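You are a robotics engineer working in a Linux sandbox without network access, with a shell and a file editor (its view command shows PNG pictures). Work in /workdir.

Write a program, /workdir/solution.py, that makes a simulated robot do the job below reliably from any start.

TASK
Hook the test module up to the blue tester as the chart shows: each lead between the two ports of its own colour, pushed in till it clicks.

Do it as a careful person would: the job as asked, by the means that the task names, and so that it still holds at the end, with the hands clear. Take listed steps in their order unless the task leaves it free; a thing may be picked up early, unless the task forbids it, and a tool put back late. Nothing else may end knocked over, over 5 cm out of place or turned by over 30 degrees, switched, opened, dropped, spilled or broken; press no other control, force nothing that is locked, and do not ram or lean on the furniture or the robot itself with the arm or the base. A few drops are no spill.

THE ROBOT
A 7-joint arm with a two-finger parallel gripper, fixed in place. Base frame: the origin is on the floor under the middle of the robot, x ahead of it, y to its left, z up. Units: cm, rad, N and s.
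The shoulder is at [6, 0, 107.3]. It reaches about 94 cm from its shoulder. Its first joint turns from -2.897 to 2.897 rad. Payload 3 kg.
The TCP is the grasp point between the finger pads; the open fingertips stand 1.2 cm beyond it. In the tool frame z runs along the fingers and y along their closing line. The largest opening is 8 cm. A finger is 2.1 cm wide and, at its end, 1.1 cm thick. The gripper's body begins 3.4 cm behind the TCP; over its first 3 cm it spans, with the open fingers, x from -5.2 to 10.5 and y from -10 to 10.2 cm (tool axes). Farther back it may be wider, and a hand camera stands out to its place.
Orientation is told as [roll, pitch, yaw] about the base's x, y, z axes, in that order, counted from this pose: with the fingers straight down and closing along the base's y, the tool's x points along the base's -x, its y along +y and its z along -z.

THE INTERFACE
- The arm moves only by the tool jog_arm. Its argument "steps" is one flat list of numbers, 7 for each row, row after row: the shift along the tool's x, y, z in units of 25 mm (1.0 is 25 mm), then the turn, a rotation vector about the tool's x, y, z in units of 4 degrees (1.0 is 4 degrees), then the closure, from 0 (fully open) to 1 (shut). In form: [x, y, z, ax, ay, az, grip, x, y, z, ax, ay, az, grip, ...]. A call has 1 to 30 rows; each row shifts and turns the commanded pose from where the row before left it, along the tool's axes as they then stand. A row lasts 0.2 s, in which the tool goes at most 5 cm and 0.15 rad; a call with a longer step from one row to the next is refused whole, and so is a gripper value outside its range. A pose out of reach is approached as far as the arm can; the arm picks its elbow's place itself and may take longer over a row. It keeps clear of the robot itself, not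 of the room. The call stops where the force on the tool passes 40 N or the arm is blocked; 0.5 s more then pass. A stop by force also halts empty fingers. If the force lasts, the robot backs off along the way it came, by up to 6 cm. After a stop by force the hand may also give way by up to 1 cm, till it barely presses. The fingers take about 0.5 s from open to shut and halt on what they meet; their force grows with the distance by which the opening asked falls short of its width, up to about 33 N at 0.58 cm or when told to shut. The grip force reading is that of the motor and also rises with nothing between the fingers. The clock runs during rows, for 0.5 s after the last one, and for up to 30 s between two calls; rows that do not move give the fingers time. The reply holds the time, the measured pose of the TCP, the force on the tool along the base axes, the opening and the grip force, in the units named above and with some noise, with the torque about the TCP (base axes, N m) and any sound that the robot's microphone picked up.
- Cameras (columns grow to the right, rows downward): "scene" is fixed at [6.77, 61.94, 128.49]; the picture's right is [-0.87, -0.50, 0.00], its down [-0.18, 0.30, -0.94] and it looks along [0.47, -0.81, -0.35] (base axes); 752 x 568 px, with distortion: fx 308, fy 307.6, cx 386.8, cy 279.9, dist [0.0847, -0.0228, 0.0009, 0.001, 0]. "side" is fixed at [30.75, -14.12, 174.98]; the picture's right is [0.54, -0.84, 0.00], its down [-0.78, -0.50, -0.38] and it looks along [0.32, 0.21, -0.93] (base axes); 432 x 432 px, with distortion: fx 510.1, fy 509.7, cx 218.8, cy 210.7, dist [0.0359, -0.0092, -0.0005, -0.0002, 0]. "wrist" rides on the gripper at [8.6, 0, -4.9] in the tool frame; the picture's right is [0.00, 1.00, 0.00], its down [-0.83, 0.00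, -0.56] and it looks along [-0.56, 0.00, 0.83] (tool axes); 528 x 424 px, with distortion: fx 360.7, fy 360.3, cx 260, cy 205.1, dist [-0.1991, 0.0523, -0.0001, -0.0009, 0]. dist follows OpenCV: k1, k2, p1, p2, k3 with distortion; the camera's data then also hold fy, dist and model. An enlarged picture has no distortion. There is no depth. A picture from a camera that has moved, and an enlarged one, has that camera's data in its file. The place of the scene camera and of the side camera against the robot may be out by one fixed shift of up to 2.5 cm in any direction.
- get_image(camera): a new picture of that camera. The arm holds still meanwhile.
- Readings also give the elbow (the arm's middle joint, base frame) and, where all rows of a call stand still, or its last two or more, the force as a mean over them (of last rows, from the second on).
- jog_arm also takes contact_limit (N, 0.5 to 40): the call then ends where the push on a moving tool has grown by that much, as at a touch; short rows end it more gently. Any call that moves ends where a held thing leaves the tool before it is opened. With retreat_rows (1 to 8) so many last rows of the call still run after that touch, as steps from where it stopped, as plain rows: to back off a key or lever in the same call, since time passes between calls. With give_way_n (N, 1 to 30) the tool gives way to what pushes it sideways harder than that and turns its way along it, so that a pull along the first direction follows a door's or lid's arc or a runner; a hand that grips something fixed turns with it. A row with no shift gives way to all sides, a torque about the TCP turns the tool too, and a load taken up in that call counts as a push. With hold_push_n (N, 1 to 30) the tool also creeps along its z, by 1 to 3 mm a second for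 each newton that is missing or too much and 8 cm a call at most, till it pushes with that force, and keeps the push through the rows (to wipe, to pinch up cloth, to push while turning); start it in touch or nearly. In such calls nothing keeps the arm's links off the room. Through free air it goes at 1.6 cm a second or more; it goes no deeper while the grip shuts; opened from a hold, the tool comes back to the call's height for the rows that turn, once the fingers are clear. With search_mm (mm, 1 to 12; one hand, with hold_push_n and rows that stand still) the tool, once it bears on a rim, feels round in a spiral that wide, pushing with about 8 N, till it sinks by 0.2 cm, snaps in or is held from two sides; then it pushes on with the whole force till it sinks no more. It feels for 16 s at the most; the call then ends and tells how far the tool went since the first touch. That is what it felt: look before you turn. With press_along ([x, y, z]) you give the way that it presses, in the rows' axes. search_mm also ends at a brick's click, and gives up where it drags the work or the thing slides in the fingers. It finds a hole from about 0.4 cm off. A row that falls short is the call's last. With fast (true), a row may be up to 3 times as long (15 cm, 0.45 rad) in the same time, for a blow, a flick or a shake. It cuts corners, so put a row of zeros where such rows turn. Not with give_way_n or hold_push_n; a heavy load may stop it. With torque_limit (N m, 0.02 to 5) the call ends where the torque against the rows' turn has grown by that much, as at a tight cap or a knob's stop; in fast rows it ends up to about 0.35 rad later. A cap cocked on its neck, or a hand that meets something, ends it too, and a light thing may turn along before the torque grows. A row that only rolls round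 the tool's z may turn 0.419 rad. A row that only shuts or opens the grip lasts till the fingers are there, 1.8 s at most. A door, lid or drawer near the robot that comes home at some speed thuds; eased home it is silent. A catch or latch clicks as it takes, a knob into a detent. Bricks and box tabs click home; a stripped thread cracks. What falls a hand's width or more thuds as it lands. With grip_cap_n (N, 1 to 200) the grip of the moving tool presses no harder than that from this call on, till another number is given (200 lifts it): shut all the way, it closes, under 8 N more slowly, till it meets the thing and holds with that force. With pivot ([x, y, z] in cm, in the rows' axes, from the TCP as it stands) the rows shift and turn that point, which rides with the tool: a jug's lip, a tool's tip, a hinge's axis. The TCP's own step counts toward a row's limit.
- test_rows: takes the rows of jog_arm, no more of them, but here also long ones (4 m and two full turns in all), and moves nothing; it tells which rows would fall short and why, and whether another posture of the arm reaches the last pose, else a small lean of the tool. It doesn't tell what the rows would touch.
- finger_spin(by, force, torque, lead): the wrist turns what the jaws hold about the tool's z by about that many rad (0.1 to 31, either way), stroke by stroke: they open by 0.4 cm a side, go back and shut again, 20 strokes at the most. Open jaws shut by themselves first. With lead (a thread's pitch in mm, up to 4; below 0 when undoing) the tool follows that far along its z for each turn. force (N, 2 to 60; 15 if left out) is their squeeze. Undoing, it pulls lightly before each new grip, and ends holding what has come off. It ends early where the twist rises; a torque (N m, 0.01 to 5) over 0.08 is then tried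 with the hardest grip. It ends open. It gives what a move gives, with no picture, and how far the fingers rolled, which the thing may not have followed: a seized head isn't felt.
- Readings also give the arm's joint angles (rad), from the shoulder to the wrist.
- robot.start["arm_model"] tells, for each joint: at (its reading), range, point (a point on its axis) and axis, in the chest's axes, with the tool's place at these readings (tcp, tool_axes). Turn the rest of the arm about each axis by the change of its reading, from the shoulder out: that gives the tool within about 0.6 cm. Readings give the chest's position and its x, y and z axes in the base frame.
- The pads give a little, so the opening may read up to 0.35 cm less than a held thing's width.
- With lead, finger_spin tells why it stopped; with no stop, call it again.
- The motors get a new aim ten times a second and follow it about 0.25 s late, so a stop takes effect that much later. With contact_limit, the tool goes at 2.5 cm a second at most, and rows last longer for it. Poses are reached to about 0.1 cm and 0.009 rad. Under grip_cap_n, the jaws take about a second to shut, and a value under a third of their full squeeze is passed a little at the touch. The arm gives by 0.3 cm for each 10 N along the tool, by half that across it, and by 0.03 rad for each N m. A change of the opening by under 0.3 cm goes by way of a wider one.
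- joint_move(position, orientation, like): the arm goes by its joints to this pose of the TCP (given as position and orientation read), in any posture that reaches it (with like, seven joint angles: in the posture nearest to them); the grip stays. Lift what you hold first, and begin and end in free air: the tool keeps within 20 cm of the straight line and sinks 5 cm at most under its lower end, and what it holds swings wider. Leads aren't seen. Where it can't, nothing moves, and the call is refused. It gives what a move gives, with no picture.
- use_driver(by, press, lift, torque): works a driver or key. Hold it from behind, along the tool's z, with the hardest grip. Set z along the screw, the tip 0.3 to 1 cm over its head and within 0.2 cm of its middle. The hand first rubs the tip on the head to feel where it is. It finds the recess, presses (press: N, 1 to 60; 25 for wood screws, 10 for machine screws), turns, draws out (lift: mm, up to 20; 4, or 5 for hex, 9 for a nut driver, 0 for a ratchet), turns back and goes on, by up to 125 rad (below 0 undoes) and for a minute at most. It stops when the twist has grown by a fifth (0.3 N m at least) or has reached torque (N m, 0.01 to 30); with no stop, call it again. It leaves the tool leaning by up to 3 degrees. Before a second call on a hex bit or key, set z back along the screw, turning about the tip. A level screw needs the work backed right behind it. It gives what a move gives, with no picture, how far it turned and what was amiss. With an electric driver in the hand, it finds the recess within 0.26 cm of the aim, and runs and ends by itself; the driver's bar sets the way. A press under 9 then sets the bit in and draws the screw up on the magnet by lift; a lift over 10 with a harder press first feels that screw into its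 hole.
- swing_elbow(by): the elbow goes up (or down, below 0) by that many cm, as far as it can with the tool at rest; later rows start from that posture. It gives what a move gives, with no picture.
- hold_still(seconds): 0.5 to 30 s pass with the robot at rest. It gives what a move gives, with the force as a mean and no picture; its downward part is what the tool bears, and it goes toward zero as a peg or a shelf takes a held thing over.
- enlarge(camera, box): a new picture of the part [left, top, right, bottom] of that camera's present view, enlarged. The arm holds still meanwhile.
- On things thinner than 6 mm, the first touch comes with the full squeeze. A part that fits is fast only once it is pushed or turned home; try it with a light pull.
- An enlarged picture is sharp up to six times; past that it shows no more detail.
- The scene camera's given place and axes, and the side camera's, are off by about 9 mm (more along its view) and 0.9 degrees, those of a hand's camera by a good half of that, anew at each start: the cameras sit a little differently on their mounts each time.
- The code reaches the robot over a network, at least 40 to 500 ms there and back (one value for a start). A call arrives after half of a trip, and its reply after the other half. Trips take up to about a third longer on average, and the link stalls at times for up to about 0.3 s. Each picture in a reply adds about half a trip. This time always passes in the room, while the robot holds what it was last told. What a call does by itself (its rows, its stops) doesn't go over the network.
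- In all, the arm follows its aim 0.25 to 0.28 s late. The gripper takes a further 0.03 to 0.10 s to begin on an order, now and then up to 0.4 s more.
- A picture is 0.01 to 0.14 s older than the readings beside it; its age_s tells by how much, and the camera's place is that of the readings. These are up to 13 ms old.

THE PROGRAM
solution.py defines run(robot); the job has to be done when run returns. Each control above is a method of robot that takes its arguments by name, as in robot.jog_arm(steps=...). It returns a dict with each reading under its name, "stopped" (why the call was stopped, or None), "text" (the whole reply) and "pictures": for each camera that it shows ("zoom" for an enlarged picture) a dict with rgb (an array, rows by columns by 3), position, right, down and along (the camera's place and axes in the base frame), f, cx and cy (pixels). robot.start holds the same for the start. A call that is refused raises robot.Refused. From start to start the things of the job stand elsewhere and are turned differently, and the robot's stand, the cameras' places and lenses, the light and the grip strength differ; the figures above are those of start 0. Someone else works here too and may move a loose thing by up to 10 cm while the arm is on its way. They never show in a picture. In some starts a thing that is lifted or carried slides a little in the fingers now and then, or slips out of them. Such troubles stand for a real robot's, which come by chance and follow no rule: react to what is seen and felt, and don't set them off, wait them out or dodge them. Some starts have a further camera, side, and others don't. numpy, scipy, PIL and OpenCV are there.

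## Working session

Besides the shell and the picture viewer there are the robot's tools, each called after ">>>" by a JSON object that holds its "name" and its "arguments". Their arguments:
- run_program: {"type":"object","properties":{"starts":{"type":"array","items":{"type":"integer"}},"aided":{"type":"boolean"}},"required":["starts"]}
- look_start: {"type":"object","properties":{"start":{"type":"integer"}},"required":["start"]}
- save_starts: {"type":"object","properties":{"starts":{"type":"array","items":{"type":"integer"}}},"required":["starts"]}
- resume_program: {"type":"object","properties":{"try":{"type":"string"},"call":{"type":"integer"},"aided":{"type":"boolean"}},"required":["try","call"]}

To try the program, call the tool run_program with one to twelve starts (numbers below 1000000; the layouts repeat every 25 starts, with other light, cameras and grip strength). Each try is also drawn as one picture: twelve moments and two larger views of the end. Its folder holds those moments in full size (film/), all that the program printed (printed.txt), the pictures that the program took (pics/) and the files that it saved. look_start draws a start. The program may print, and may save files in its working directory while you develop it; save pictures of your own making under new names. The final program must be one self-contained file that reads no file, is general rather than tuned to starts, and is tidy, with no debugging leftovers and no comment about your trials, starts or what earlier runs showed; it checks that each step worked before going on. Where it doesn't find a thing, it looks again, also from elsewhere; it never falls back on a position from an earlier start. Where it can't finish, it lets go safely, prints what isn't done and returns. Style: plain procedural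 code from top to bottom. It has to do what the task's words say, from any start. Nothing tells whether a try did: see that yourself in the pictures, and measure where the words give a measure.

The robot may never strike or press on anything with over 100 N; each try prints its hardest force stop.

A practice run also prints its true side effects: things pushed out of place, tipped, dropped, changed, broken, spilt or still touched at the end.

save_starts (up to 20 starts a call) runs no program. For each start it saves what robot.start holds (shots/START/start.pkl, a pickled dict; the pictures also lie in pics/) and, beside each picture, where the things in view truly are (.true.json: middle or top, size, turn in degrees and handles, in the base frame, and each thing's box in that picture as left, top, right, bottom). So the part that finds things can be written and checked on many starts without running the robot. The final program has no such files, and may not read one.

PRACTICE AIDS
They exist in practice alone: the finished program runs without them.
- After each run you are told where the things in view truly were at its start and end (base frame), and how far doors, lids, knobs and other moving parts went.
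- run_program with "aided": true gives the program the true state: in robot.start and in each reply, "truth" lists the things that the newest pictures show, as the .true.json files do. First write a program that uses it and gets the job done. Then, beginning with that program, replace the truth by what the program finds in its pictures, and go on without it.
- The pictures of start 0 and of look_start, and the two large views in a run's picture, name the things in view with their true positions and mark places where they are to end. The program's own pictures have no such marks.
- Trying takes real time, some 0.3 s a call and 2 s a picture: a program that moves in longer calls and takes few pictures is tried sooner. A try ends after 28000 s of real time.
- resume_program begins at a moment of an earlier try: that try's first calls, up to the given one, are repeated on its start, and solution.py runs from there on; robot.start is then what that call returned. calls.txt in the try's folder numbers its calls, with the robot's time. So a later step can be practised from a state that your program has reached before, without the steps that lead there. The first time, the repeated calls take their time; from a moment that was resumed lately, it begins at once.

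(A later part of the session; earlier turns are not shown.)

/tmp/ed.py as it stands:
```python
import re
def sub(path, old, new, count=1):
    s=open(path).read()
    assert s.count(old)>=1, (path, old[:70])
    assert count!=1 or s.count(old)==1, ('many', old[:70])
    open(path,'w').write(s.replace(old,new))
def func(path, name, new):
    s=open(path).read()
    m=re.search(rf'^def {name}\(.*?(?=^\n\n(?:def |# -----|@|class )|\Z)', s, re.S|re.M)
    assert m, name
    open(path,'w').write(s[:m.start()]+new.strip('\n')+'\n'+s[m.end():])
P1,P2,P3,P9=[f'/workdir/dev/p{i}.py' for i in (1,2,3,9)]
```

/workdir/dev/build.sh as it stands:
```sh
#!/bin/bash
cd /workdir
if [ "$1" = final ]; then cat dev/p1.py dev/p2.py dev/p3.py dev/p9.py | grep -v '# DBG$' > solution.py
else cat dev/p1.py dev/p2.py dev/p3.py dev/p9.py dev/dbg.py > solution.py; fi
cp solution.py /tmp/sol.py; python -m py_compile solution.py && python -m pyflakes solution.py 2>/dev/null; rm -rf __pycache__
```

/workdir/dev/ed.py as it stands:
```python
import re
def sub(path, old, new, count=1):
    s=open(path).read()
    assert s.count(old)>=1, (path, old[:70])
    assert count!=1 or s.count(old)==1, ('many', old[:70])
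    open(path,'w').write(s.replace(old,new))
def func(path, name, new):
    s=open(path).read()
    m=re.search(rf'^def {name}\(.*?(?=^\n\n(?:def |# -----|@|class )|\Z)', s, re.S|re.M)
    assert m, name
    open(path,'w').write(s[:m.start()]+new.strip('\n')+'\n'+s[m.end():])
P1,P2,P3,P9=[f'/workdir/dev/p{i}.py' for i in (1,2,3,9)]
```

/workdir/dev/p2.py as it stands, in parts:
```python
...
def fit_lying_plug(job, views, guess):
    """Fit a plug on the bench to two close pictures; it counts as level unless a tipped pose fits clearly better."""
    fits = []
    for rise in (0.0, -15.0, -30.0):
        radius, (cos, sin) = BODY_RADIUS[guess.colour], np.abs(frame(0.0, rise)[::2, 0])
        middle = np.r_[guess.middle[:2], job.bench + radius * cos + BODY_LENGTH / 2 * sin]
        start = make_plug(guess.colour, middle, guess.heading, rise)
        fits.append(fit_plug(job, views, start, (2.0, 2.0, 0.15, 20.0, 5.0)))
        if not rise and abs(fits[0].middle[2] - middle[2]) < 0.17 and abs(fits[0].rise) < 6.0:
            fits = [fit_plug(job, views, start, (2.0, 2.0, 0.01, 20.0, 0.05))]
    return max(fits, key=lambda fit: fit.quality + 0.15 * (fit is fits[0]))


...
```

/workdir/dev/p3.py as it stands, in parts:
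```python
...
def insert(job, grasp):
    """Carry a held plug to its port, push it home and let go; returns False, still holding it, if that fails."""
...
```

```bash
cd /workdir; sed -n 481,800p dev/p3.py
```

```text
            if across @ way < 0.6 or gap_to_edge(job, place + length * way) < 7.0:
                break
            gap = clearance((place + length * way)[None], fixed)
            moved = np.where(follows > 0, length * follows, -9.0)[:, None]
            track = [place + x * way + y * np.cross(UP, way)
                     for x in np.arange(-3.0, length, 0.5) for y in (-1.2, 0.0, 1.2)]
            cost = (hook_cost + 0.008 * abs(swing) + 2.0 * (1.0 - across @ way)
                    + 0.9 * max(0.0, GRIP_GAP - gap) + 0.15 * max(0.0, 12.5 - gap)
                    + 0.2 * np.sum(lying * (reach < moved + 0.8)) + 0.08 * np.sum(lying * (reach < moved + 3.2))
                    + 0.5 * on_map(job, job.others_hanging[plug.colour], track).sum())
            strokes.append((cost, place, radius, way, across, length))
    return box, strokes


def plan_rake(job, plug):
    """A stroke of the shut fingers that draws a plug's lead away from the boxes, or None.

    The hand rights itself on the way, as fingers that lean over a lead would wedge it on the bench.
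    """
    fixed, loose = fixed_blocks(job), plug_blocks(job.plugs)
    box, strokes = rate_strokes(job, plug)
    strokes = [(cost + 0.005 * abs(turn) + 0.012 * tilt + 0.7 - gap,
                place, radius + gap, way, across, length + gap, turn, tilt)
               for cost, place, radius, way, across, length in strokes
               for turn in (0, -30, 30) for tilt in (5.0, 14.0, 23.0, 31.0) for gap in (0.7, 0.2)]
    shut = hand_points(0.0)
    best = None
    for cost, place, offset, way, across, length, turn, tilt in sorted(strokes, key=lambda stroke: stroke[0]):
        if best and cost >= best.cost:
            break
        poses = []
        for distance, steepness in ((0.0, tilt), (min(0.13 * tilt, 3.5, length - 0.1), 5.0), (length, 5.0)):
            axes = hand_axes(box.heading + turn, steepness)
            tips = shut[shut[:, 2] > 1.0] @ axes.T
            low = tips[:, 2].min()
            position = place + distance * way - (np.max(tips @ across - 0.5 * (tips[:, 2] - low)) + offset) * across
            poses.append((np.r_[position[:2], job.bench + 0.12 - low], axes))
        points = poses[0][0] + shut @ poses[0][1].T
        if clearance(points, fixed) < 0.1 or clearance(points, loose) < 0:
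            continue
        cost += 2.0 * times_failed(job, *poses[0])
        cost += 10.0 * on_map(job, job.others_lying[plug.colour], points[shut[:, 2] > 1.0]).mean()
        if (best is None or cost < best.cost) and way_is_clear(job, poses, shut, 0.1) and in_reach(job, poses):
            best = SimpleNamespace(cost=cost, poses=poses, way=way, plug=plug)
    return best


def plan_detour(job, plug, over):
    """A place in front of the port where the hand is turned.

    It lies farther out if the lead runs close past the port, so that its slack is laid in a plain bow.
    """
    box = job.boxes[plug.port[0]]
    ends = ports_in_use(job, plug.colour)
    ends += [other.middle for other in other_plugs(job, plug) if other.colour == plug.colour]
    if (ends and outward_of(job, plug.port, plug.middle) > 9.0
            and any(np.linalg.norm(place - port_place(box, plug.colour)) < 16.0 for place, _ in plug.lead)):
        for depth in np.arange(18.0, 5.0, -2.0):
            place = over - depth * ahead(box.heading) + 2.0 * UP
            if np.linalg.norm(place - ends[0]) < LEAD_LENGTH - 8.0 and gap_to_edge(job, place) > 6.0:
                joints = posture_for(job, place, hand_axes(box.heading, UPRIGHT))
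                if joints is not None and joints[1] > 0.12:
                    return place
    return over - 5.0 * ahead(box.heading)


# ---------------------------------------------------------------- handling the plugs

def rise_clear(job, height=20.0):
    """Lift the hand straight up or, if a joint of the wrist is at its stop, by the shoulder and the elbow alone."""
    if job.tcp[2] > job.bench + height - 0.5 or go(job, np.r_[job.aim[0][:2], job.bench + height], job.aim[1]):
        return
    print('  ESCAPE', job.tcp, job.joints)  # DBG
    joints, poses = job.joints.copy(), []
    start, turn, jacobian = arm_pose(job, joints)
    step = 2.0 * UP - 0.8 * ahead(job.heading)
    for _ in range(int(job.bench + height - job.tcp[2]) // 2):
        joints[[0, 1, 3]] += np.linalg.lstsq(jacobian[:3, [0, 1, 3]], step, rcond=None)[0]
        position, axes, jacobian = arm_pose(job, joints)
        poses.append((job.tcp + position - start, axes @ turn.T @ job.axes))
    follow(job, poses, contact_limit=10.0)


def let_go(job, opening):
    set_opening(job, opening)
    go(job, job.aim[0] + 2.5 * UP, job.aim[1], step=1.5)
    rise_clear(job)


def is_holding(job, grasp):
    body, lead = 2 * BODY_RADIUS[grasp.plug.colour], 2 * LEAD_RADIUS[grasp.plug.colour]
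    least, most = dict(body=(body - 0.32, body + (0.04 if grasp.grip.square else 0.16)),
                       boot=(0.06, 0.95), lead=(0.06, lead + 0.05))[grasp.grip.part]
    return least < job.reply["opening"] < most


def hover(job, position, axes, opening):
    """Bring the hand high over a pose.

    The arm first goes far enough out for the upper arm to lean forward, as it would else twist
    into a joint's stop on the way down; there the hand is turned less far if the wrist demands it.
    """
    for out, turn in itertools.product(np.arange(0.0, 33.0, 4.0), (0.0, 15.0, -15.0, 30.0, -30.0)):
        pose = (position + 21.0 * UP + out * ahead(bearing_of(position)), frame(turn) @ axes)
        joints = posture_for(job, *pose)
        same_side = abs(wrist_angle(*pose) - wrist_angle(position, axes)) < 90.0
        if joints is not None and joints[1] > 0.12 and same_side:
            arrived = travel(job, *pose)
            job.grip = 1.0 - opening / 8.0
            return arrived and go(job, position + HOVER_HEIGHT * UP, axes)
    return False


def close_in(job, grasp):
    """Look at a plug twice on the way down to it; returns the grasp planned anew, or None if it is gone."""
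    rough = plug = grasp.plug
    grips = [grip for grip in grasp.grips if abs(wrap(grip.turn - grasp.grip.turn)) < 20.0]
    views = []
    for height, least_quality in ((9.0, 0.35), (4.0, 0.45)):
        job.grip = 1.0 - grasp.opening / 8.0
        if not go(job, grasp.position + height * UP, grasp.axes, step=1.0, contact_limit=10.0):
            print('  touch on the way down', (job.tcp - grasp.position).round(2), job.reply['wrist_force'])  # DBG
            return None
        views.append(photograph(job))
        if len(views) == 1:
            plug = fit_plug(job, views, make_plug(plug.colour, plug.middle, plug.heading), (2.0, 2.0, 0.05, 20.0, 1.0))
        else:
            plug = fit_lying_plug(job, views, plug)
        print(f'  look q{plug.quality:.2f} d{((plug.middle-rough.middle)@frame(plug.heading)).round(2)} h{plug.heading-rough.heading:.1f} r{plug.rise:.1f}')  # DBG
        plug.port, plug.covered, plug.lead, plug.ready = rough.port, rough.covered, rough.lead, rough.ready
        grasp = plan_grasp(job, plug, grips, margin=-0.12) if plug.quality > least_quality else None
        if grasp is None:
            return None
    return grasp


def take_hold(job, grasp):
    """Come down on a plug or its lead and shut the fingers; returns the grasp as made, or None."""
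    if not hover(job, grasp.position, grasp.axes, grasp.opening):
        return None
    if grasp.grip.part != "lead":
        grasp = close_in(job, grasp)
    if grasp is None:
        return None
    if abs(job.reply["opening"] - grasp.opening) > 0.2:
        set_opening(job, grasp.opening)
    above = grasp.position + 2.4 * UP
    if not go(job, above, grasp.axes, step=1.0, contact_limit=8.0):
        print('  early touch', (job.tcp - grasp.position).round(2), job.reply['wrist_force'])  # DBG
        return None
    trim(job, above, grasp.axes)
    if go(job, job.aim[0] - 2.4 * UP, job.aim[1], step=0.4, contact_limit=5.0):
        trim(job, grasp.position, grasp.axes, 0.14)
    elif job.tcp[2] > grasp.position[2] + (0.4 if grasp.grip.part == "body" else 0.25):
        print('  touch', (job.tcp - grasp.position).round(2), job.reply['wrist_force'], grasp.grip.turn, grasp.grip.tilt, grasp.opening)  # DBG
        return None
    set_opening(job, 0.0)
    print(f'  grip {job.reply["opening"]} {((job.tcp-grasp.position)@frame(grasp.plug.heading)).round(2)} F{job.reply["wrist_force"]} c{grasp.cost:.1f} {grasp.grip.part}{grasp.grip.behind:.0f} turn {grasp.grip.turn} tilt {grasp.grip.tilt} op {grasp.opening} cov {grasp.plug.covered}')  # DBG
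    if not is_holding(job, grasp):
        set_opening(job, grasp.opening)
        return None
    return grasp


def take_hold_in_port(job, grasp):
    """Come down on a plug that is in its port and shut the fingers; returns the grasp, or None."""
    above = grasp.position + 3.0 * np.cross(ahead(grasp.heading), grasp.axes[:, 1])
    rise_clear(job)
    if not hover(job, above - 4.0 * UP, grasp.axes, grasp.opening):
        return None
    if follow(job, [(above, grasp.axes), (grasp.position, grasp.axes)], step=0.5, contact_limit=5.0):
        trim(job, grasp.position, grasp.axes)
        set_opening(job, 0.0)
        print(f'  port grip {job.reply["opening"]} F{job.reply["wrist_force"]}')  # DBG
        if is_holding(job, grasp):
            return grasp
    leave_port(job, grasp.plug.port)
    return None


def pick_up(job, plan):
    """Take hold as planned and note how the plug sits in the hand; a pose that fails is remembered."""
    grasp = take_hold_in_port(job, plan) if plan.plug.in_port else take_hold(job, plan)
    if grasp is None:
        job.failed.append((plan.position, plan.axes))
        return None
    plug = grasp.plug
    grasp.held = job.axes.T @ (plug.middle - job.tcp) * [1.0, 0.0, 1.0]
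    grasp.tilt = np.degrees(np.arcsin(-job.axes[2, 0])) - plug.rise
    grasp.plug_axes = job.axes.T @ frame(grasp.heading, plug.rise)
    return grasp


def carry(job, grasp, stations):
    """Lift a held plug and take it through poses, higher if the boxes demand it; returns whether it got there."""
    points = hand_points(2.0)
    if grasp.grip.part == "body":
        corners = np.array(list(itertools.product(*zip(*plug_block(grasp.plug)[2:]))))
        points = np.vstack([points, grasp.held + corners @ grasp.plug_axes.T])
    backward = -job.aim[1] @ grasp.plug_axes[:, 0]
    if grasp.plug.covered:
        grasp.plug.covered = False
        drawn_back = job.aim[0] + 5.0 * backward + 0.4 * UP
        if way_is_clear(job, [job.aim, (drawn_back, job.aim[1])], points, 0.2):
            go(job, drawn_back, job.aim[1], step=1.0, contact_limit=4.0)
    height = min([job.bench + 9.0] + [position[2] for position, _ in stations[-1:]])
    for higher, slack in itertools.product((0.0, 2.0, 5.0, 8.0, 11.0), (1.5, 0.0)):
        lifted = (np.r_[(job.aim[0] + slack * backward)[:2], height], job.aim[1])
        poses = [(position + higher * UP, axes) for position, axes in [lifted] + stations]
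        if way_is_clear(job, poses, points) and way_is_clear(job, [job.aim, poses[0]], points, 0.1):
            break
    arrived = follow(job, poses, step=2.0, contact_limit=4.0)
    if not arrived and not job.reply["stopped"] and job.tcp[2] > poses[0][0][2] - 1.0:
        print('  carry again', job.tcp.round(), str(job.reply["stopped"])[:60])  # DBG
        take_reading(job, job.robot.swing_elbow(by=25.0))
        arrived = follow(job, poses[-1:], step=2.0, contact_limit=4.0)
    print(f'  carry h{higher} {arrived} {str(job.reply["stopped"])[:60]} {job.reply["opening"]} F{job.reply["wrist_force"]} q{job.joints.round(1)}')  # DBG
    return arrived and is_holding(job, grasp)


def shows_passenger(job, view, grasp):
    """Whether another lead has come up with the held plug: it then runs towards the fingers and
    looks far too thick to be lying on the bench. The rows next to the fingertips count double."""
    plug = grasp.plug
    rows, columns = np.indices(view.bench.shape)
    column, row = project(view, job.mount, view.tcp + view.tool @ [1.05, 0.0, 1.2])
    by_tips = rows > row - 60
    window = (row - 145 < rows) & (rows < row - 3) & (np.abs(columns - column) < np.where(by_tips, 75, 130))
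    for_bright, for_black = window * clear_of_boxes(job, view), window * open_bench(job, view)
    corners = 1.1 * np.array(list(itertools.product(*zip(*plug_block(plug)[2:]))))
    pixels = project(view, job.mount, view.tcp + (grasp.held + corners @ grasp.plug_axes.T) @ view.tool.T)
    cv2.fillConvexPoly(for_black, cv2.convexHull(pixels.astype(np.int32)), 0)
    for colour in {other.colour for other in job.plugs} - {plug.colour}:
        shown = (for_black if colour == "black" else for_bright) * (view.maps[colour] > 0.5)
        radius = cv2.distanceTransform(shown, cv2.DIST_L2, 5)
        place, lines = sight_lines(view, job.mount, np.c_[radius.argmax(1), rows[:, 0]])
        depth = (place[2] - job.bench) / np.maximum(-lines[:, 2], 0.1)
        thick = (radius.max(1) > 4.0) & (radius.max(1) * depth / view.lens[0, 0] > 1.9 * LEAD_RADIUS[colour])
        for other in other_plugs(job, plug):
            thick &= np.linalg.norm(np.cross(other.middle - place, lines), axis=1) > 2.4 * np.linalg.norm(lines, axis=1)
        if thick.sum(): print(f'  passenger? {colour} {thick @ (1 + by_tips[:, 0])} t{job.reply["time"]}')  # DBG
        if thick @ (1 + by_tips[:, 0]) > 44:
            return True
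    return False


def straighten(job, grasp):
    """Where plugging keeps failing, draw the lead just taut from its port, as a kink in it tips the held plug.

    Returns whether that was done.
    """
    anchors = ports_in_use(job, grasp.plug.colour)
    if not anchors or grasp.grip.part != "body" or job.tries[plug_in, grasp.plug.port] < 2:
        return False
    for swing in (0, 15, -15, 30, -30, 45, -45):
        heading = heading_of(grasp.position - anchors[0]) + swing
        axes = frame(heading - grasp.heading) @ grasp.axes
        slack, taut = ((anchors[0] + 3.0 * UP + (LEAD_LENGTH + more) * ahead(heading), axes) for more in (-7.0, 6.0))
        if (wrist_can_turn(grasp, *taut) and way_is_clear(job, [slack, taut], hand_points(2.0), 3.0)
                and in_reach(job, [slack, taut])):
            if not (is_holding(job, grasp) and carry(job, grasp, [slack])):
                return False
            go(job, *taut, step=0.15, contact_limit=2.5)
            print('  taut', swing, np.linalg.norm(job.tcp - anchors[0]).round(1), job.reply['wrist_force'], job.reply['opening'], str(job.reply['stopped'])[:70])  # DBG
            return go(job, *slack, step=2.0)
    return False


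def lay_down(job, grasp, rest=None):
    """Lay a held plug on the bench, at a planned place or else where it was picked up."""
    origin = SimpleNamespace(over=grasp.position + 7.0 * UP, position=grasp.position + 0.15 * UP, axes=grasp.axes)
    low = origin.position[2]
    for place in filter(None, (rest, origin)):
        if is_holding(job, grasp) and carry(job, grasp, [(place.over, place.axes)]):
            follow(job, [(place.over, place.axes), (place.position, place.axes)], step=0.5, contact_limit=4.0)
            break
    else:
        if job.reply["opening"] > 0.06:
            go(job, np.r_[job.aim[0][:2], low], job.aim[1], step=0.5, contact_limit=4.0)
    let_go(job, job.reply["opening"] + 1.6)


def shift(job, grasp):
    """Move a plug to a place where it can be gripped well."""
    grasp = pick_up(job, grasp)
    if grasp:
        rest = plan_rest(job, grasp)
        note(job, 'rest', rest)  # DBG
        straighten(job, grasp)
        lay_down(job, grasp, rest)


def rake(job, stroke):
    """Draw a lead away from a box with the shut fingers."""
    start, axes = stroke.poses[0]
    job.failed.append((start, axes))
    if not hover(job, start, axes, 0.0):
        return
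    trim(job, start + HOVER_HEIGHT * UP, axes)
    go(job, job.aim[0] - HOVER_HEIGHT * UP, job.aim[1], step=0.5, contact_limit=5.0)
    print('  rake down', ((job.tcp - start)@frame(job.heading)).round(2), bool(job.reply['stopped']), round(np.degrees(np.arcsin(-axes[2,0]))), (stroke.poses[-1][0]-start).round(0))  # DBG
    if job.tcp[2] < start[2] + 0.7:
        follow(job, stroke.poses[1:], step=0.5, contact_limit=6.0)
        print('  rake end', ((job.tcp - stroke.poses[-1][0])@frame(job.heading)).round(2), bool(job.reply['stopped']), job.reply['wrist_force'])  # DBG
    go(job, job.aim[0] - 0.4 * stroke.way * (np.linalg.norm(job.tcp - start) > 2.0) + 1.5 * UP, job.aim[1])


def push_home(job, port, home, pin):
    """Push the held plug in, little by little, until it clicks; returns whether it did.

    While the pin may still stand on the rim the push is kept light, as a hard one would slide the box.
    """
    way = ahead(job.boxes[port[0]].heading)

    def short():
        return (home - job.tcp) @ way

    def press(limit):
        while not job.snaps and -1.2 < short() < pin:
            push = -np.dot(job.reply["wrist_force"], way)
```

```bash
cd /workdir; sed -n 801,1090p dev/p3.py; cat dev/p9.py
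```

```text
            if push > (limit if short() < 0.75 * pin else 5.0) or not go(job, job.aim[0] + 0.15 * way, job.aim[1]):
                break
            print(f' {short():.2f}:{-np.dot(job.reply["wrist_force"], way):.0f}', end='')  # DBG

    job.snaps = 0
    go(job, job.aim[0] + (short() - 0.5) * way, job.aim[1], step=0.3, contact_limit=8.0)
    print(f'  push {bool(job.reply["stopped"])} {short():.2f}:{-np.dot(job.reply["wrist_force"], way):.0f}', end='')  # DBG
    press(20.0)
    if not job.snaps and short() > -0.6:
        print(f' M{(np.array(job.reply["moment"])@frame(heading_of(way))).round(2)}', end='')  # DBG
        send_rows(job, [[0, 0, 0, 0, 0, 0, job.grip]] * 4, hold_push_n=12.0, search_mm=4.0,
                  press_along=(job.axes.T @ way).tolist())
        job.aim = (job.tcp, job.axes)
        print(f'  search {((job.tcp-home)@frame(heading_of(way))).round(2)} op {job.reply["opening"]}', end='')  # DBG
        press(26.0)
    print(' snaps', job.snaps)  # DBG
    job.vain_pushes[port] += not job.snaps
    if short() < -0.35:
        job.nudged.add(port[0])
    return job.snaps > 0


def leave_port(job, port):
    heading = job.boxes[port[0]].heading
    way = ahead(heading)
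    away = -job.axes[:, 2] + (job.axes[:, 2] @ way - 0.1) * way
    set_opening(job, 2 * BODY_RADIUS[port[1]] + 1.0)
    off = job.aim[0] + 3.5 * away / np.linalg.norm(away)
    poses = [(off, job.aim[1]), (off + 7.0 * UP - 5.0 * way, hand_axes(heading, UPRIGHT))]
    follow(job, poses, step=1.5, contact_limit=10.0)
    rise_clear(job)


def insert(job, grasp):
    """Carry a held plug to its port, push it home and let go; returns False, still holding it, if that fails."""
    plug, box = grasp.plug, job.boxes[grasp.plug.port[0]]
    pin = PIN_LENGTH[plug.colour]
    seating = plan_seating(job, plug.port, grasp.tilt, grasp.held)
    if seating.lean or seating.room < .6: print(f'  seating lean {seating.lean} room {seating.room:.2f}')  # DBG
    ready = seating.position - (pin + 0.9) * ahead(box.heading)
    over = np.r_[ready[:2], job.bench + 9.0]
    stations = [(plan_detour(job, plug, over), hand_axes(box.heading, UPRIGHT)), (over, seating.axes)]
    if carry(job, grasp, stations) and go(job, ready, seating.axes, step=0.5, contact_limit=6.0):
        trim(job, ready, seating.axes, 0.05)
        if is_holding(job, grasp) and push_home(job, plug.port, seating.position, pin):
            job.seated.add(plug.port)
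            leave_port(job, plug.port)
            return True
        go(job, ready, seating.axes, step=0.5)
    print('  failed at', ((job.tcp-ready)@frame(box.heading)).round(2), str(job.reply['stopped'])[:80], job.reply['opening'])  # DBG
    job.nudged.add(box.kind)
    return False


def plug_in(job, grasp):
    """Pick a plug up and put it into its port, unless another lead has come up with it."""
    grasp = pick_up(job, grasp)
    if grasp is None:
        return
    port = grasp.plug.port
    if not carry(job, grasp, []) or job.tries[plug_in, port] < 5 and shows_passenger(job, photograph(job), grasp):
        print('  PUT BACK')  # DBG
        job.failed.append((grasp.position, grasp.axes))
        lay_down(job, grasp)
    elif insert(job, grasp):
        job.tries = collections.Counter({move: count / 2 for move, count in job.tries.items()})
    else:
        lay_down(job, grasp, plan_rest(job, grasp) if straighten(job, grasp) else None)


def pull_out(job, grasp):
    """Draw a held plug out of its port; from now on it counts as picked up from the bench in front."""
    way = ahead(grasp.heading)
    go(job, job.aim[0] - 3.0 * way, job.aim[1], step=0.3)
    print(f'  pulled out {job.reply["opening"]} F{job.reply["wrist_force"]}')  # DBG
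    job.seated.discard(grasp.plug.port)
    job.nudged.add(grasp.plug.port[0])
    grasp.position = np.r_[(grasp.position - 10.0 * way)[:2], job.bench + 2.0]


def reseat(job, plug):
    """Take out a plug that is not home and put it in again or, if it droops, lay it down."""
    grasp = pick_up(job, plan_port_grasp(job, plug))
    if grasp:
        pull_out(job, grasp)
        if plug.rise > 6.0 or not insert(job, grasp):
            lay_down(job, grasp)


def lay_out(job, plan):
    """Fetch a plug that is out of sight: lift its lead by the other end, unplugged if need be, and lay it down."""
    grasp = pick_up(job, plan)
    if grasp is None:
        return
    if grasp.plug.in_port:
        pull_out(job, grasp)
    if follow(job, plan.poses[:-1], step=2.0, contact_limit=7.0):
        go(job, *plan.poses[-1], step=0.5, contact_limit=4.0)
        let_go(job, job.reply["opening"] + 1.6)
    elif not (grasp.plug.in_port and insert(job, grasp)):
        lay_down(job, grasp)


# ---------------------------------------------------------------- the job

def assign_boxes(job):
    """Send the end of a lead that lies more to the left to the box on the left."""
    left = leftward(job.heading)
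    kinds = sorted(job.boxes, key=lambda kind: -job.boxes[kind].middle @ left)
    for colour in COLOURS:
        ends = sorted((plug for plug in job.plugs if plug.colour == colour), key=lambda plug: -plug.middle @ left)
        free = [kind for kind in kinds if (kind, colour) not in job.seated]
        if len(ends) < len(free) and ends and (plug_points(ends[0], [12.0, 0.0, 0.0]) - job.centre) @ left < 0:
            free.reverse()
        for plug, kind in zip(ends, free):
            plug.port = (kind, colour)


def size_up_plugs(job):
    """Note for each loose plug its lead, whether the boxes leave room to grip it, and the places that this needs."""
    for plug in job.plugs:
        plug.lead = trace_lead(job, plug)
        plug.ready = plug.seen and plan_grasp(job, plug, plugging_grips(job, plug), alone=True) is not None
        plug.movable = plug.ready or gap_to_boxes(job, plug.middle) > GRIP_GAP or plan_grasp(
            job, plug, [grip for grip in shifting_grips(job, plug) if grip.part == "body"], alone=True) is not None
        plug.zone = [*plug_points(plug, [[x, 0.0, 0.0] for x in (1.7, 0.0, -1.7)]), plug.lead[0][0]]
        if not plug.ready:
            plug.zone += [place for place, _ in plug.lead[1:7]]
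            plug.zone += [place - max(0.0, GRIP_GAP - gap_to_boxes(job, place)) * ahead(job.heading)
                          for place in plug.zone]


def survey(job):
    """Photograph the bench until every loose plug is found; stand-ins take the place of those that are not."""
    rise_clear(job)
    views = []
    for opening, stations in ((8.0, ((10, 21, 0, -12, 44), (10, -21, 0, -12, 44))),
                              (0.0, ((5, 0, 0, -12, 40),)),
                              (0.0, ((5, 38, 0, -15, 42), (5, -38, 0, -15, 42))),
                              (8.0, ((14, 16, 50, -10, 34), (14, -16, -50, -10, 34)))):
        if abs(job.reply["opening"] - opening) > 0.5:
            set_opening(job, opening)
        stations = sorted(stations, key=lambda station: -station[1] * ((job.tcp - job.centre) @ leftward(job.heading)))
        for back, left, turn, tilt, distance in stations:
            target = job.centre - back * ahead(job.heading) + left * leftward(job.heading)
            view = look_at(job, target, job.heading + turn, tilt, distance, travel)
            if view:
                views.append(view)
                for kind in BOX_KINDS:
                    if update_box(job, find_box(view, job.mount, kind), 0.6):
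                        measure_boxes(job, [kind])
                for port in job.seated: port_is_empty(job, view, port) and print('  EMPTY', port)  # DBG
                job.seated = {port for port in job.seated if not port_is_empty(job, view, port)}
        if views and read_bench(job, views):
            break
    if not views:
        raise GiveUp("the bench could not be looked at")
    for colour in COLOURS:
        if sum(plug.colour == colour for plug in job.plugs) + len(ports_in_use(job, colour)) < 2:
            job.plugs += filter(None, [guess_plug(job, colour)])
    assign_boxes(job)
    size_up_plugs(job)


def check_ports(job):
    """Look at each row of ports and note which are empty; returns the plugs that are in a port but not home."""
    standing_out = []
    for kind, box in job.boxes.items():
        rise_clear(job)
        doubtful, views = [seated_plug(job, *port) for port in job.seated if port[0] == kind], []
        for left, tilt, distance in ((0, -27, 28), (0, -14, 27), (7, -5, 26), (-7, -5, 26), (0, 8, 26)):
            target = box.middle + left * leftward(box.heading) - 1.5 * ahead(box.heading)
            view = look_at(job, target, box.heading, tilt, distance, travel) if doubtful else None
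            if view:
                views.append(view)
                job.seated -= {home.port for home in doubtful if port_is_empty(job, view, home.port)}
                doubtful = [home for home in doubtful if home.port in job.seated and not is_home(job, view, home)]
        if doubtful and not views:
            raise GiveUp(f"the ports of the {kind} could not be looked at")
        standing_out += filter(None, (find_plug_standing_out(job, views, home) for home in doubtful))
    return standing_out


def hinders(job, other, plug):
    """Whether another loose plug, or its lead, lies where the fingers have to work on this one."""
    line = np.array(other.zone[:3] + [place for place, _ in other.lead[:22]])
    gaps = np.linalg.norm((line[:, None] - plug.zone)[..., :2], axis=2).min(1)
    return gaps[:3].min() < 4.4 or gaps.min() < 3.4 or drag_risk(job, plug, other) > 0.15


def would_be_shut_in(job, other, port):
    """Whether a lead in this port would hang over a loose plug, or bar the way to one that is hard to grip."""
    place = port_place(job.boxes[port[0]], port[1])
    below = -9.0 < outward_of(job, port, other.middle) < 4.0 and np.linalg.norm(other.middle - place) < 20.0
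    hard = [other.middle] + [point for point, _ in other.lead[:0 if other.movable else 14]]
    return below or not other.ready and np.linalg.norm(hard - place, axis=1).min() < 17.0


def cost_without(job, plug, others):
    """What plugging one in would still cost with these other loose plugs and their leads out of the way."""
    cleared = copy.copy(job)
    cleared.plugs = [kept for kept in job.plugs if kept.port not in {other.port for other in others}]
    left = [job.map[colour] for colour in COLOURS if colour not in {other.colour for other in [plug] + others}]
    cleared.others_lying = {plug.colour: np.max(left + [np.zeros_like(job.inland)], axis=0)}
    bare = copy.copy(plug)
    bare.covered = False
    grasp = plan_plugging(cleared, bare)
    return grasp.cost if grasp else np.inf


def may_go_before(job, plug, other):
    """Whether a plug can be put in ahead of its turn without making it harder for the one whose turn it is."""
    if other.port == PORT_ORDER[0] or not other.ready or outward_of(job, plug.port, other.middle) < 5.0:
        return False
    later = copy.copy(job)
    later.seated = job.seated | {plug.port}
    _, tilt, behind = port_grips(other.port[0])[0]
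    held = nominal_hold(other.colour, tilt, behind)
    return plan_seating(later, other.port, tilt, held).cost < plan_seating(job, other.port, tilt, held).cost + 0.3


def list_moves(job, plug):
    """The moves that help a plug on its way, as (rank, action, plug moved); a lower rank goes first.

    A plug goes into its port when its turn has come. If that is awkward, it or a plug in its way is moved first.
    One that has to wait with a slack lead from a port is laid out well at once, while there is room to do so.
    """
    earlier = [port for port in PORT_ORDER[:PORT_ORDER.index(plug.port)] if port not in job.seated]
    rank = sum(10.0 if must_wait(plug.port, port) else 2.0 for port in earlier)
    others = other_plugs(job, plug)
    shut_in = [other for other in others if would_be_shut_in(job, other, plug.port)]
    moves, movers = [], [(rank + 1.5, other) for other in shut_in]
    if plug.ready:
        rank += 9.0 * bool(shut_in)
        passed = sum(must_wait(plug.port, other.port) and may_go_before(job, plug, other) for other in others)
        moves.append((rank - 6.0 * passed, plug_in, plug))
    for anchor in ports_in_use(job, plug.colour) * is_waiting(job, plug):
        span = np.linalg.norm(plug.middle - anchor)
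        if span < 39.0 and not plug.ready:
            rank = -3.0
        elif span < 29.0:
            moves.append((-1.5, shift, plug))
    movers.append((rank + 2.0 * plug.ready, plug))
    in_the_way = [other for other in others if hinders(job, other, plug)]
    if plug.ready and rank < 10.0 and in_the_way:
        clearing_all = min(cost_without(job, plug, in_the_way) + 2.0 * (len(in_the_way) - 1), 8.0)
        movers += [(rank + 1.5 + min(cost_without(job, plug, [other]), clearing_all), other) for other in in_the_way]
    else:
        movers += [(rank + 1.5, other) for other in in_the_way]
    movers += [(level + 3.0, second) for level, mover in movers if mover is not plug
               for second in other_plugs(job, mover) if second is not plug and hinders(job, second, mover)]
    for level, mover in movers:
        in_the_open = mover.ready or gap_to_boxes(job, mover.middle) > GRIP_GAP + 2.0
        moves += [(level, shift, mover), (level + 0.5 + 3.5 * in_the_open, rake, mover)]
    if gap_to_edge(job, plug.middle) < 4.0:
        moves.append((-4.0, shift, plug))
    if not plug.seen:
        far_ends = others + [seated_plug(job, *port) for port in job.seated]
        moves += [(-18.0 + 6.0 * end.in_port if hangs_over_edge(job, plug) else rank + 12.0, lay_out, end)
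                  for end in far_ends if end.colour == plug.colour]
    return [move for move in moves if not hangs_over_edge(job, move[2])]


def weariness(job, action, port):
    """How much a move falls in rank for having been tried; a push or two without a click do not count."""
    tries = max(0.0, job.tries[action, port] - min(job.vain_pushes[port], 2) * (action is plug_in))
    return tries * (1.5 + 0.5 * tries)


def next_move(job):
    """The most pressing move that can be made, as (action, plan), or None."""
    planners = {plug_in: plan_plugging, shift: plan_shift, rake: plan_rake, lay_out: plan_laying_out}
    moves = [(rank + weariness(job, action, mover.port), action, mover)
             for plug in job.plugs for rank, action, mover in list_moves(job, plug)]
    best, best_rank, planned = None, np.inf, set()
    for rank, action, plug in sorted(moves, key=lambda move: move[0]):
        if rank < best_rank and (action, plug.port) not in planned:
            planned.add((action, plug.port))
            plan = planners[action](job, plug)
            print(f'   {action.__name__[:2]} {plug.port[0][0]}-{plug.colour} {rank:.1f}+{plan.cost if plan else np.inf:.1f}', end='')  # DBG
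            if plan and rank + plan.cost < best_rank:
                best, best_rank = (action, plan), rank + plan.cost
    print()  # DBG
    return best


def new_job(robot):
    job = SimpleNamespace(robot=robot, grip=0.0, snaps=0, bench=0.0, mount=np.zeros(6), boxes={}, matches=[],
                          seated=set(), plugs=[], tries=collections.Counter(), vain_pushes=collections.Counter(),
                          failed=[], nudged=set())
    take_reading(job, robot.start)
    job.aim = (job.tcp, job.axes)
    picture = robot.start["pictures"]["wrist"]
    job.camera_place = job.axes.T @ (picture["position"] - job.tcp)
    job.camera_along = job.axes.T @ picture["along"]
    return job


def connect_leads(job):
    """Look, make the most pressing move and look again, until every plug is seen to be home."""
    for _ in range(MOST_MOVES):
        while job.nudged:
            find_box_again(job, job.nudged.pop())
        if len(job.seated) == len(PORT_ORDER):
            standing_out = check_ports(job)
            if not standing_out and len(job.seated) == len(PORT_ORDER):
                return
            for plug in standing_out:
                job.tries[reseat, plug.port] += 1
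                if job.tries[reseat, plug.port] > 2:
                    raise GiveUp(f"the {plug.colour} plug does not look home in the {plug.port[0]}")
                reseat(job, plug)
            continue
        survey(job)
        dump(job, _); job.moves = _ + 1  # DBG
        move = next_move(job)
        if move is None:
            raise GiveUp("no loose plug can be found and reached")
        action, plan = move
        print(_, action.__name__, *plan.plug.port, 't', job.reply['time'], sum(p.seen for p in job.plugs), '/', 8 - len(job.seated))  # DBG
        job.tries[action, plan.plug.port] += 1
        action(job, plan)
    raise GiveUp("too many attempts")


def clear_off(job):
    """Set down whatever is still in the fingers and lift the hand away."""
    job.aim = (job.tcp, job.axes)
    if job.grip == 1.0 and job.reply["opening"] > 0.06:
        go(job, np.r_[job.tcp[:2], job.bench + 2.2], job.axes, step=0.5, contact_limit=4.0)
        let_go(job, 3.5)
    rise_clear(job, 24.0)


def run(robot):
    job = new_job(robot)
    quiet()  # DBG
    try:
        search_boxes(job)
        measure_boxes(job, list(BOX_KINDS))
        set_station(job)
        connect_leads(job)
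        loud('All done', job.reply['time'], job.moves)  # DBG
        print("All four leads are plugged in.")
    except (GiveUp, robot.Refused) as reason:
        missing = [f"{colour} in the {kind}" for kind, colour in PORT_ORDER if (kind, colour) not in job.seated]
        loud('NOT done', reason, missing)  # DBG
        print(f"Not done ({reason}). Not plugged in: {', '.join(missing) or 'none, but not all checked'}.")
    clear_off(job)
```

```bash
cd /workdir; python - <<'E'
import sys; sys.path.insert(0,'/tmp')
from ed import *
sub(P2,'''    """Fit a plug on the bench to two close pictures; it counts as level unless a tipped pose fits clearly better."""
''','''    """Fit a plug on the bench to two close pictures.

    It counts as level unless a tipped pose fits clearly better; a black one more so, as its shadow blurs its outline.
    """
''')
sub(P2,'''    return max(fits, key=lambda fit: fit.quality + 0.15 * (fit is fits[0]))''','''    margin = 0.35 if guess.colour == "black" else 0.15
    return max(fits, key=lambda fit: fit.quality + margin * (fit is fits[0]))''')
E
dev/build.sh; time python /tmp/t5.py
```

```text
133
023_start602:15 plug_in blue old q0.81 r-3.0 new q1.00 r-15 z0.32 ok True 0.1s
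023_start610:51 plug_in yellow old q0.72 r-0.7 new q0.88 r-20 z0.37 ok False 0.1s
023_start613:11 plug_in yellow old q0.82 r-6.9 new q1.00 r-14 z0.31 ok True 0.1s
028_start807:26 plug_in yellow old q0.26 r2.4 new q0.84 r-27 z0.76 ok False 0.1s
028_start807:27 plug_in yellow old q0.23 r2.4 new q0.73 r-27 z0.76 ok False 0.1s
028_start807:28 plug_in yellow old q0.35 r2.5 new q0.79 r-27 z0.74 ok False 0.1s
028_start807:29 plug_in yellow old q0.22 r2.7 new q0.74 r-27 z0.74 ok False 0.1s
028_start807:30 plug_in yellow old q0.28 r2.7 new q0.79 r-27 z0.75 ok False 0.1s
028_start807:34 plug_in yellow old q0.36 r0.1 new q0.71 r-22 z0.68 ok False 0.1s
028_start807:42 plug_in yellow old q0.57 r-1.9 new q0.72 r-13 z0.42 ok False 0.1s
028_start807:43 shift yellow old q0.54 r-1.7 new q0.86 r-29 z0.73 ok False 0.1s
028_start807:45 plug_in yellow old q0.34 r-0.1 new q0.69 r-28 z0.72 ok False 0.1s
028_start807:46 shift yellow old q0.49 r-1.7 new q0.77 r-18 z0.41 ok False 0.1s
028_start807:48 plug_in yellow old q0.27 r0.9 new q0.73 r-29 z0.74 ok False 0.1s
028_start807:49 shift yellow old q0.61 r-2.7 new q0.77 r-30 z0.72 ok False 0.1s
028_start807:51 plug_in yellow old q0.32 r0.4 new q0.69 r-27 z0.71 ok False 0.1s
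028_start807:52 shift yellow old q0.57 r-1.4 new q0.86 r-28 z0.73 ok False 0.1s
028_start807:54 plug_in yellow old q0.24 r0.3 new q0.70 r-28 z0.73 ok False 0.1s
028_start807:55 shift yellow old q0.40 r-1.7 new q0.69 r-20 z0.43 ok False 0.1s
030_start807:20 plug_in yellow old q0.48 r3.0 new q0.91 r-21 z0.40 ok False 0.2s
030_start807:21 plug_in yellow old q0.48 r0.8 new q0.85 r-21 z0.42 ok False 0.2s
030_start807:22 plug_in yellow old q0.26 r0.3 new q0.88 r-23 z0.56 ok False 0.2s
030_start807:23 plug_in yellow old q0.40 r1.5 new q0.94 r-21 z0.40 ok False 0.2s
030_start807:24 plug_in yellow old q0.50 r-0.2 new q0.88 r-21 z0.42 ok False 0.2s
real	0m16.266s
user	0m31.136s
sys	0m0.359s
```

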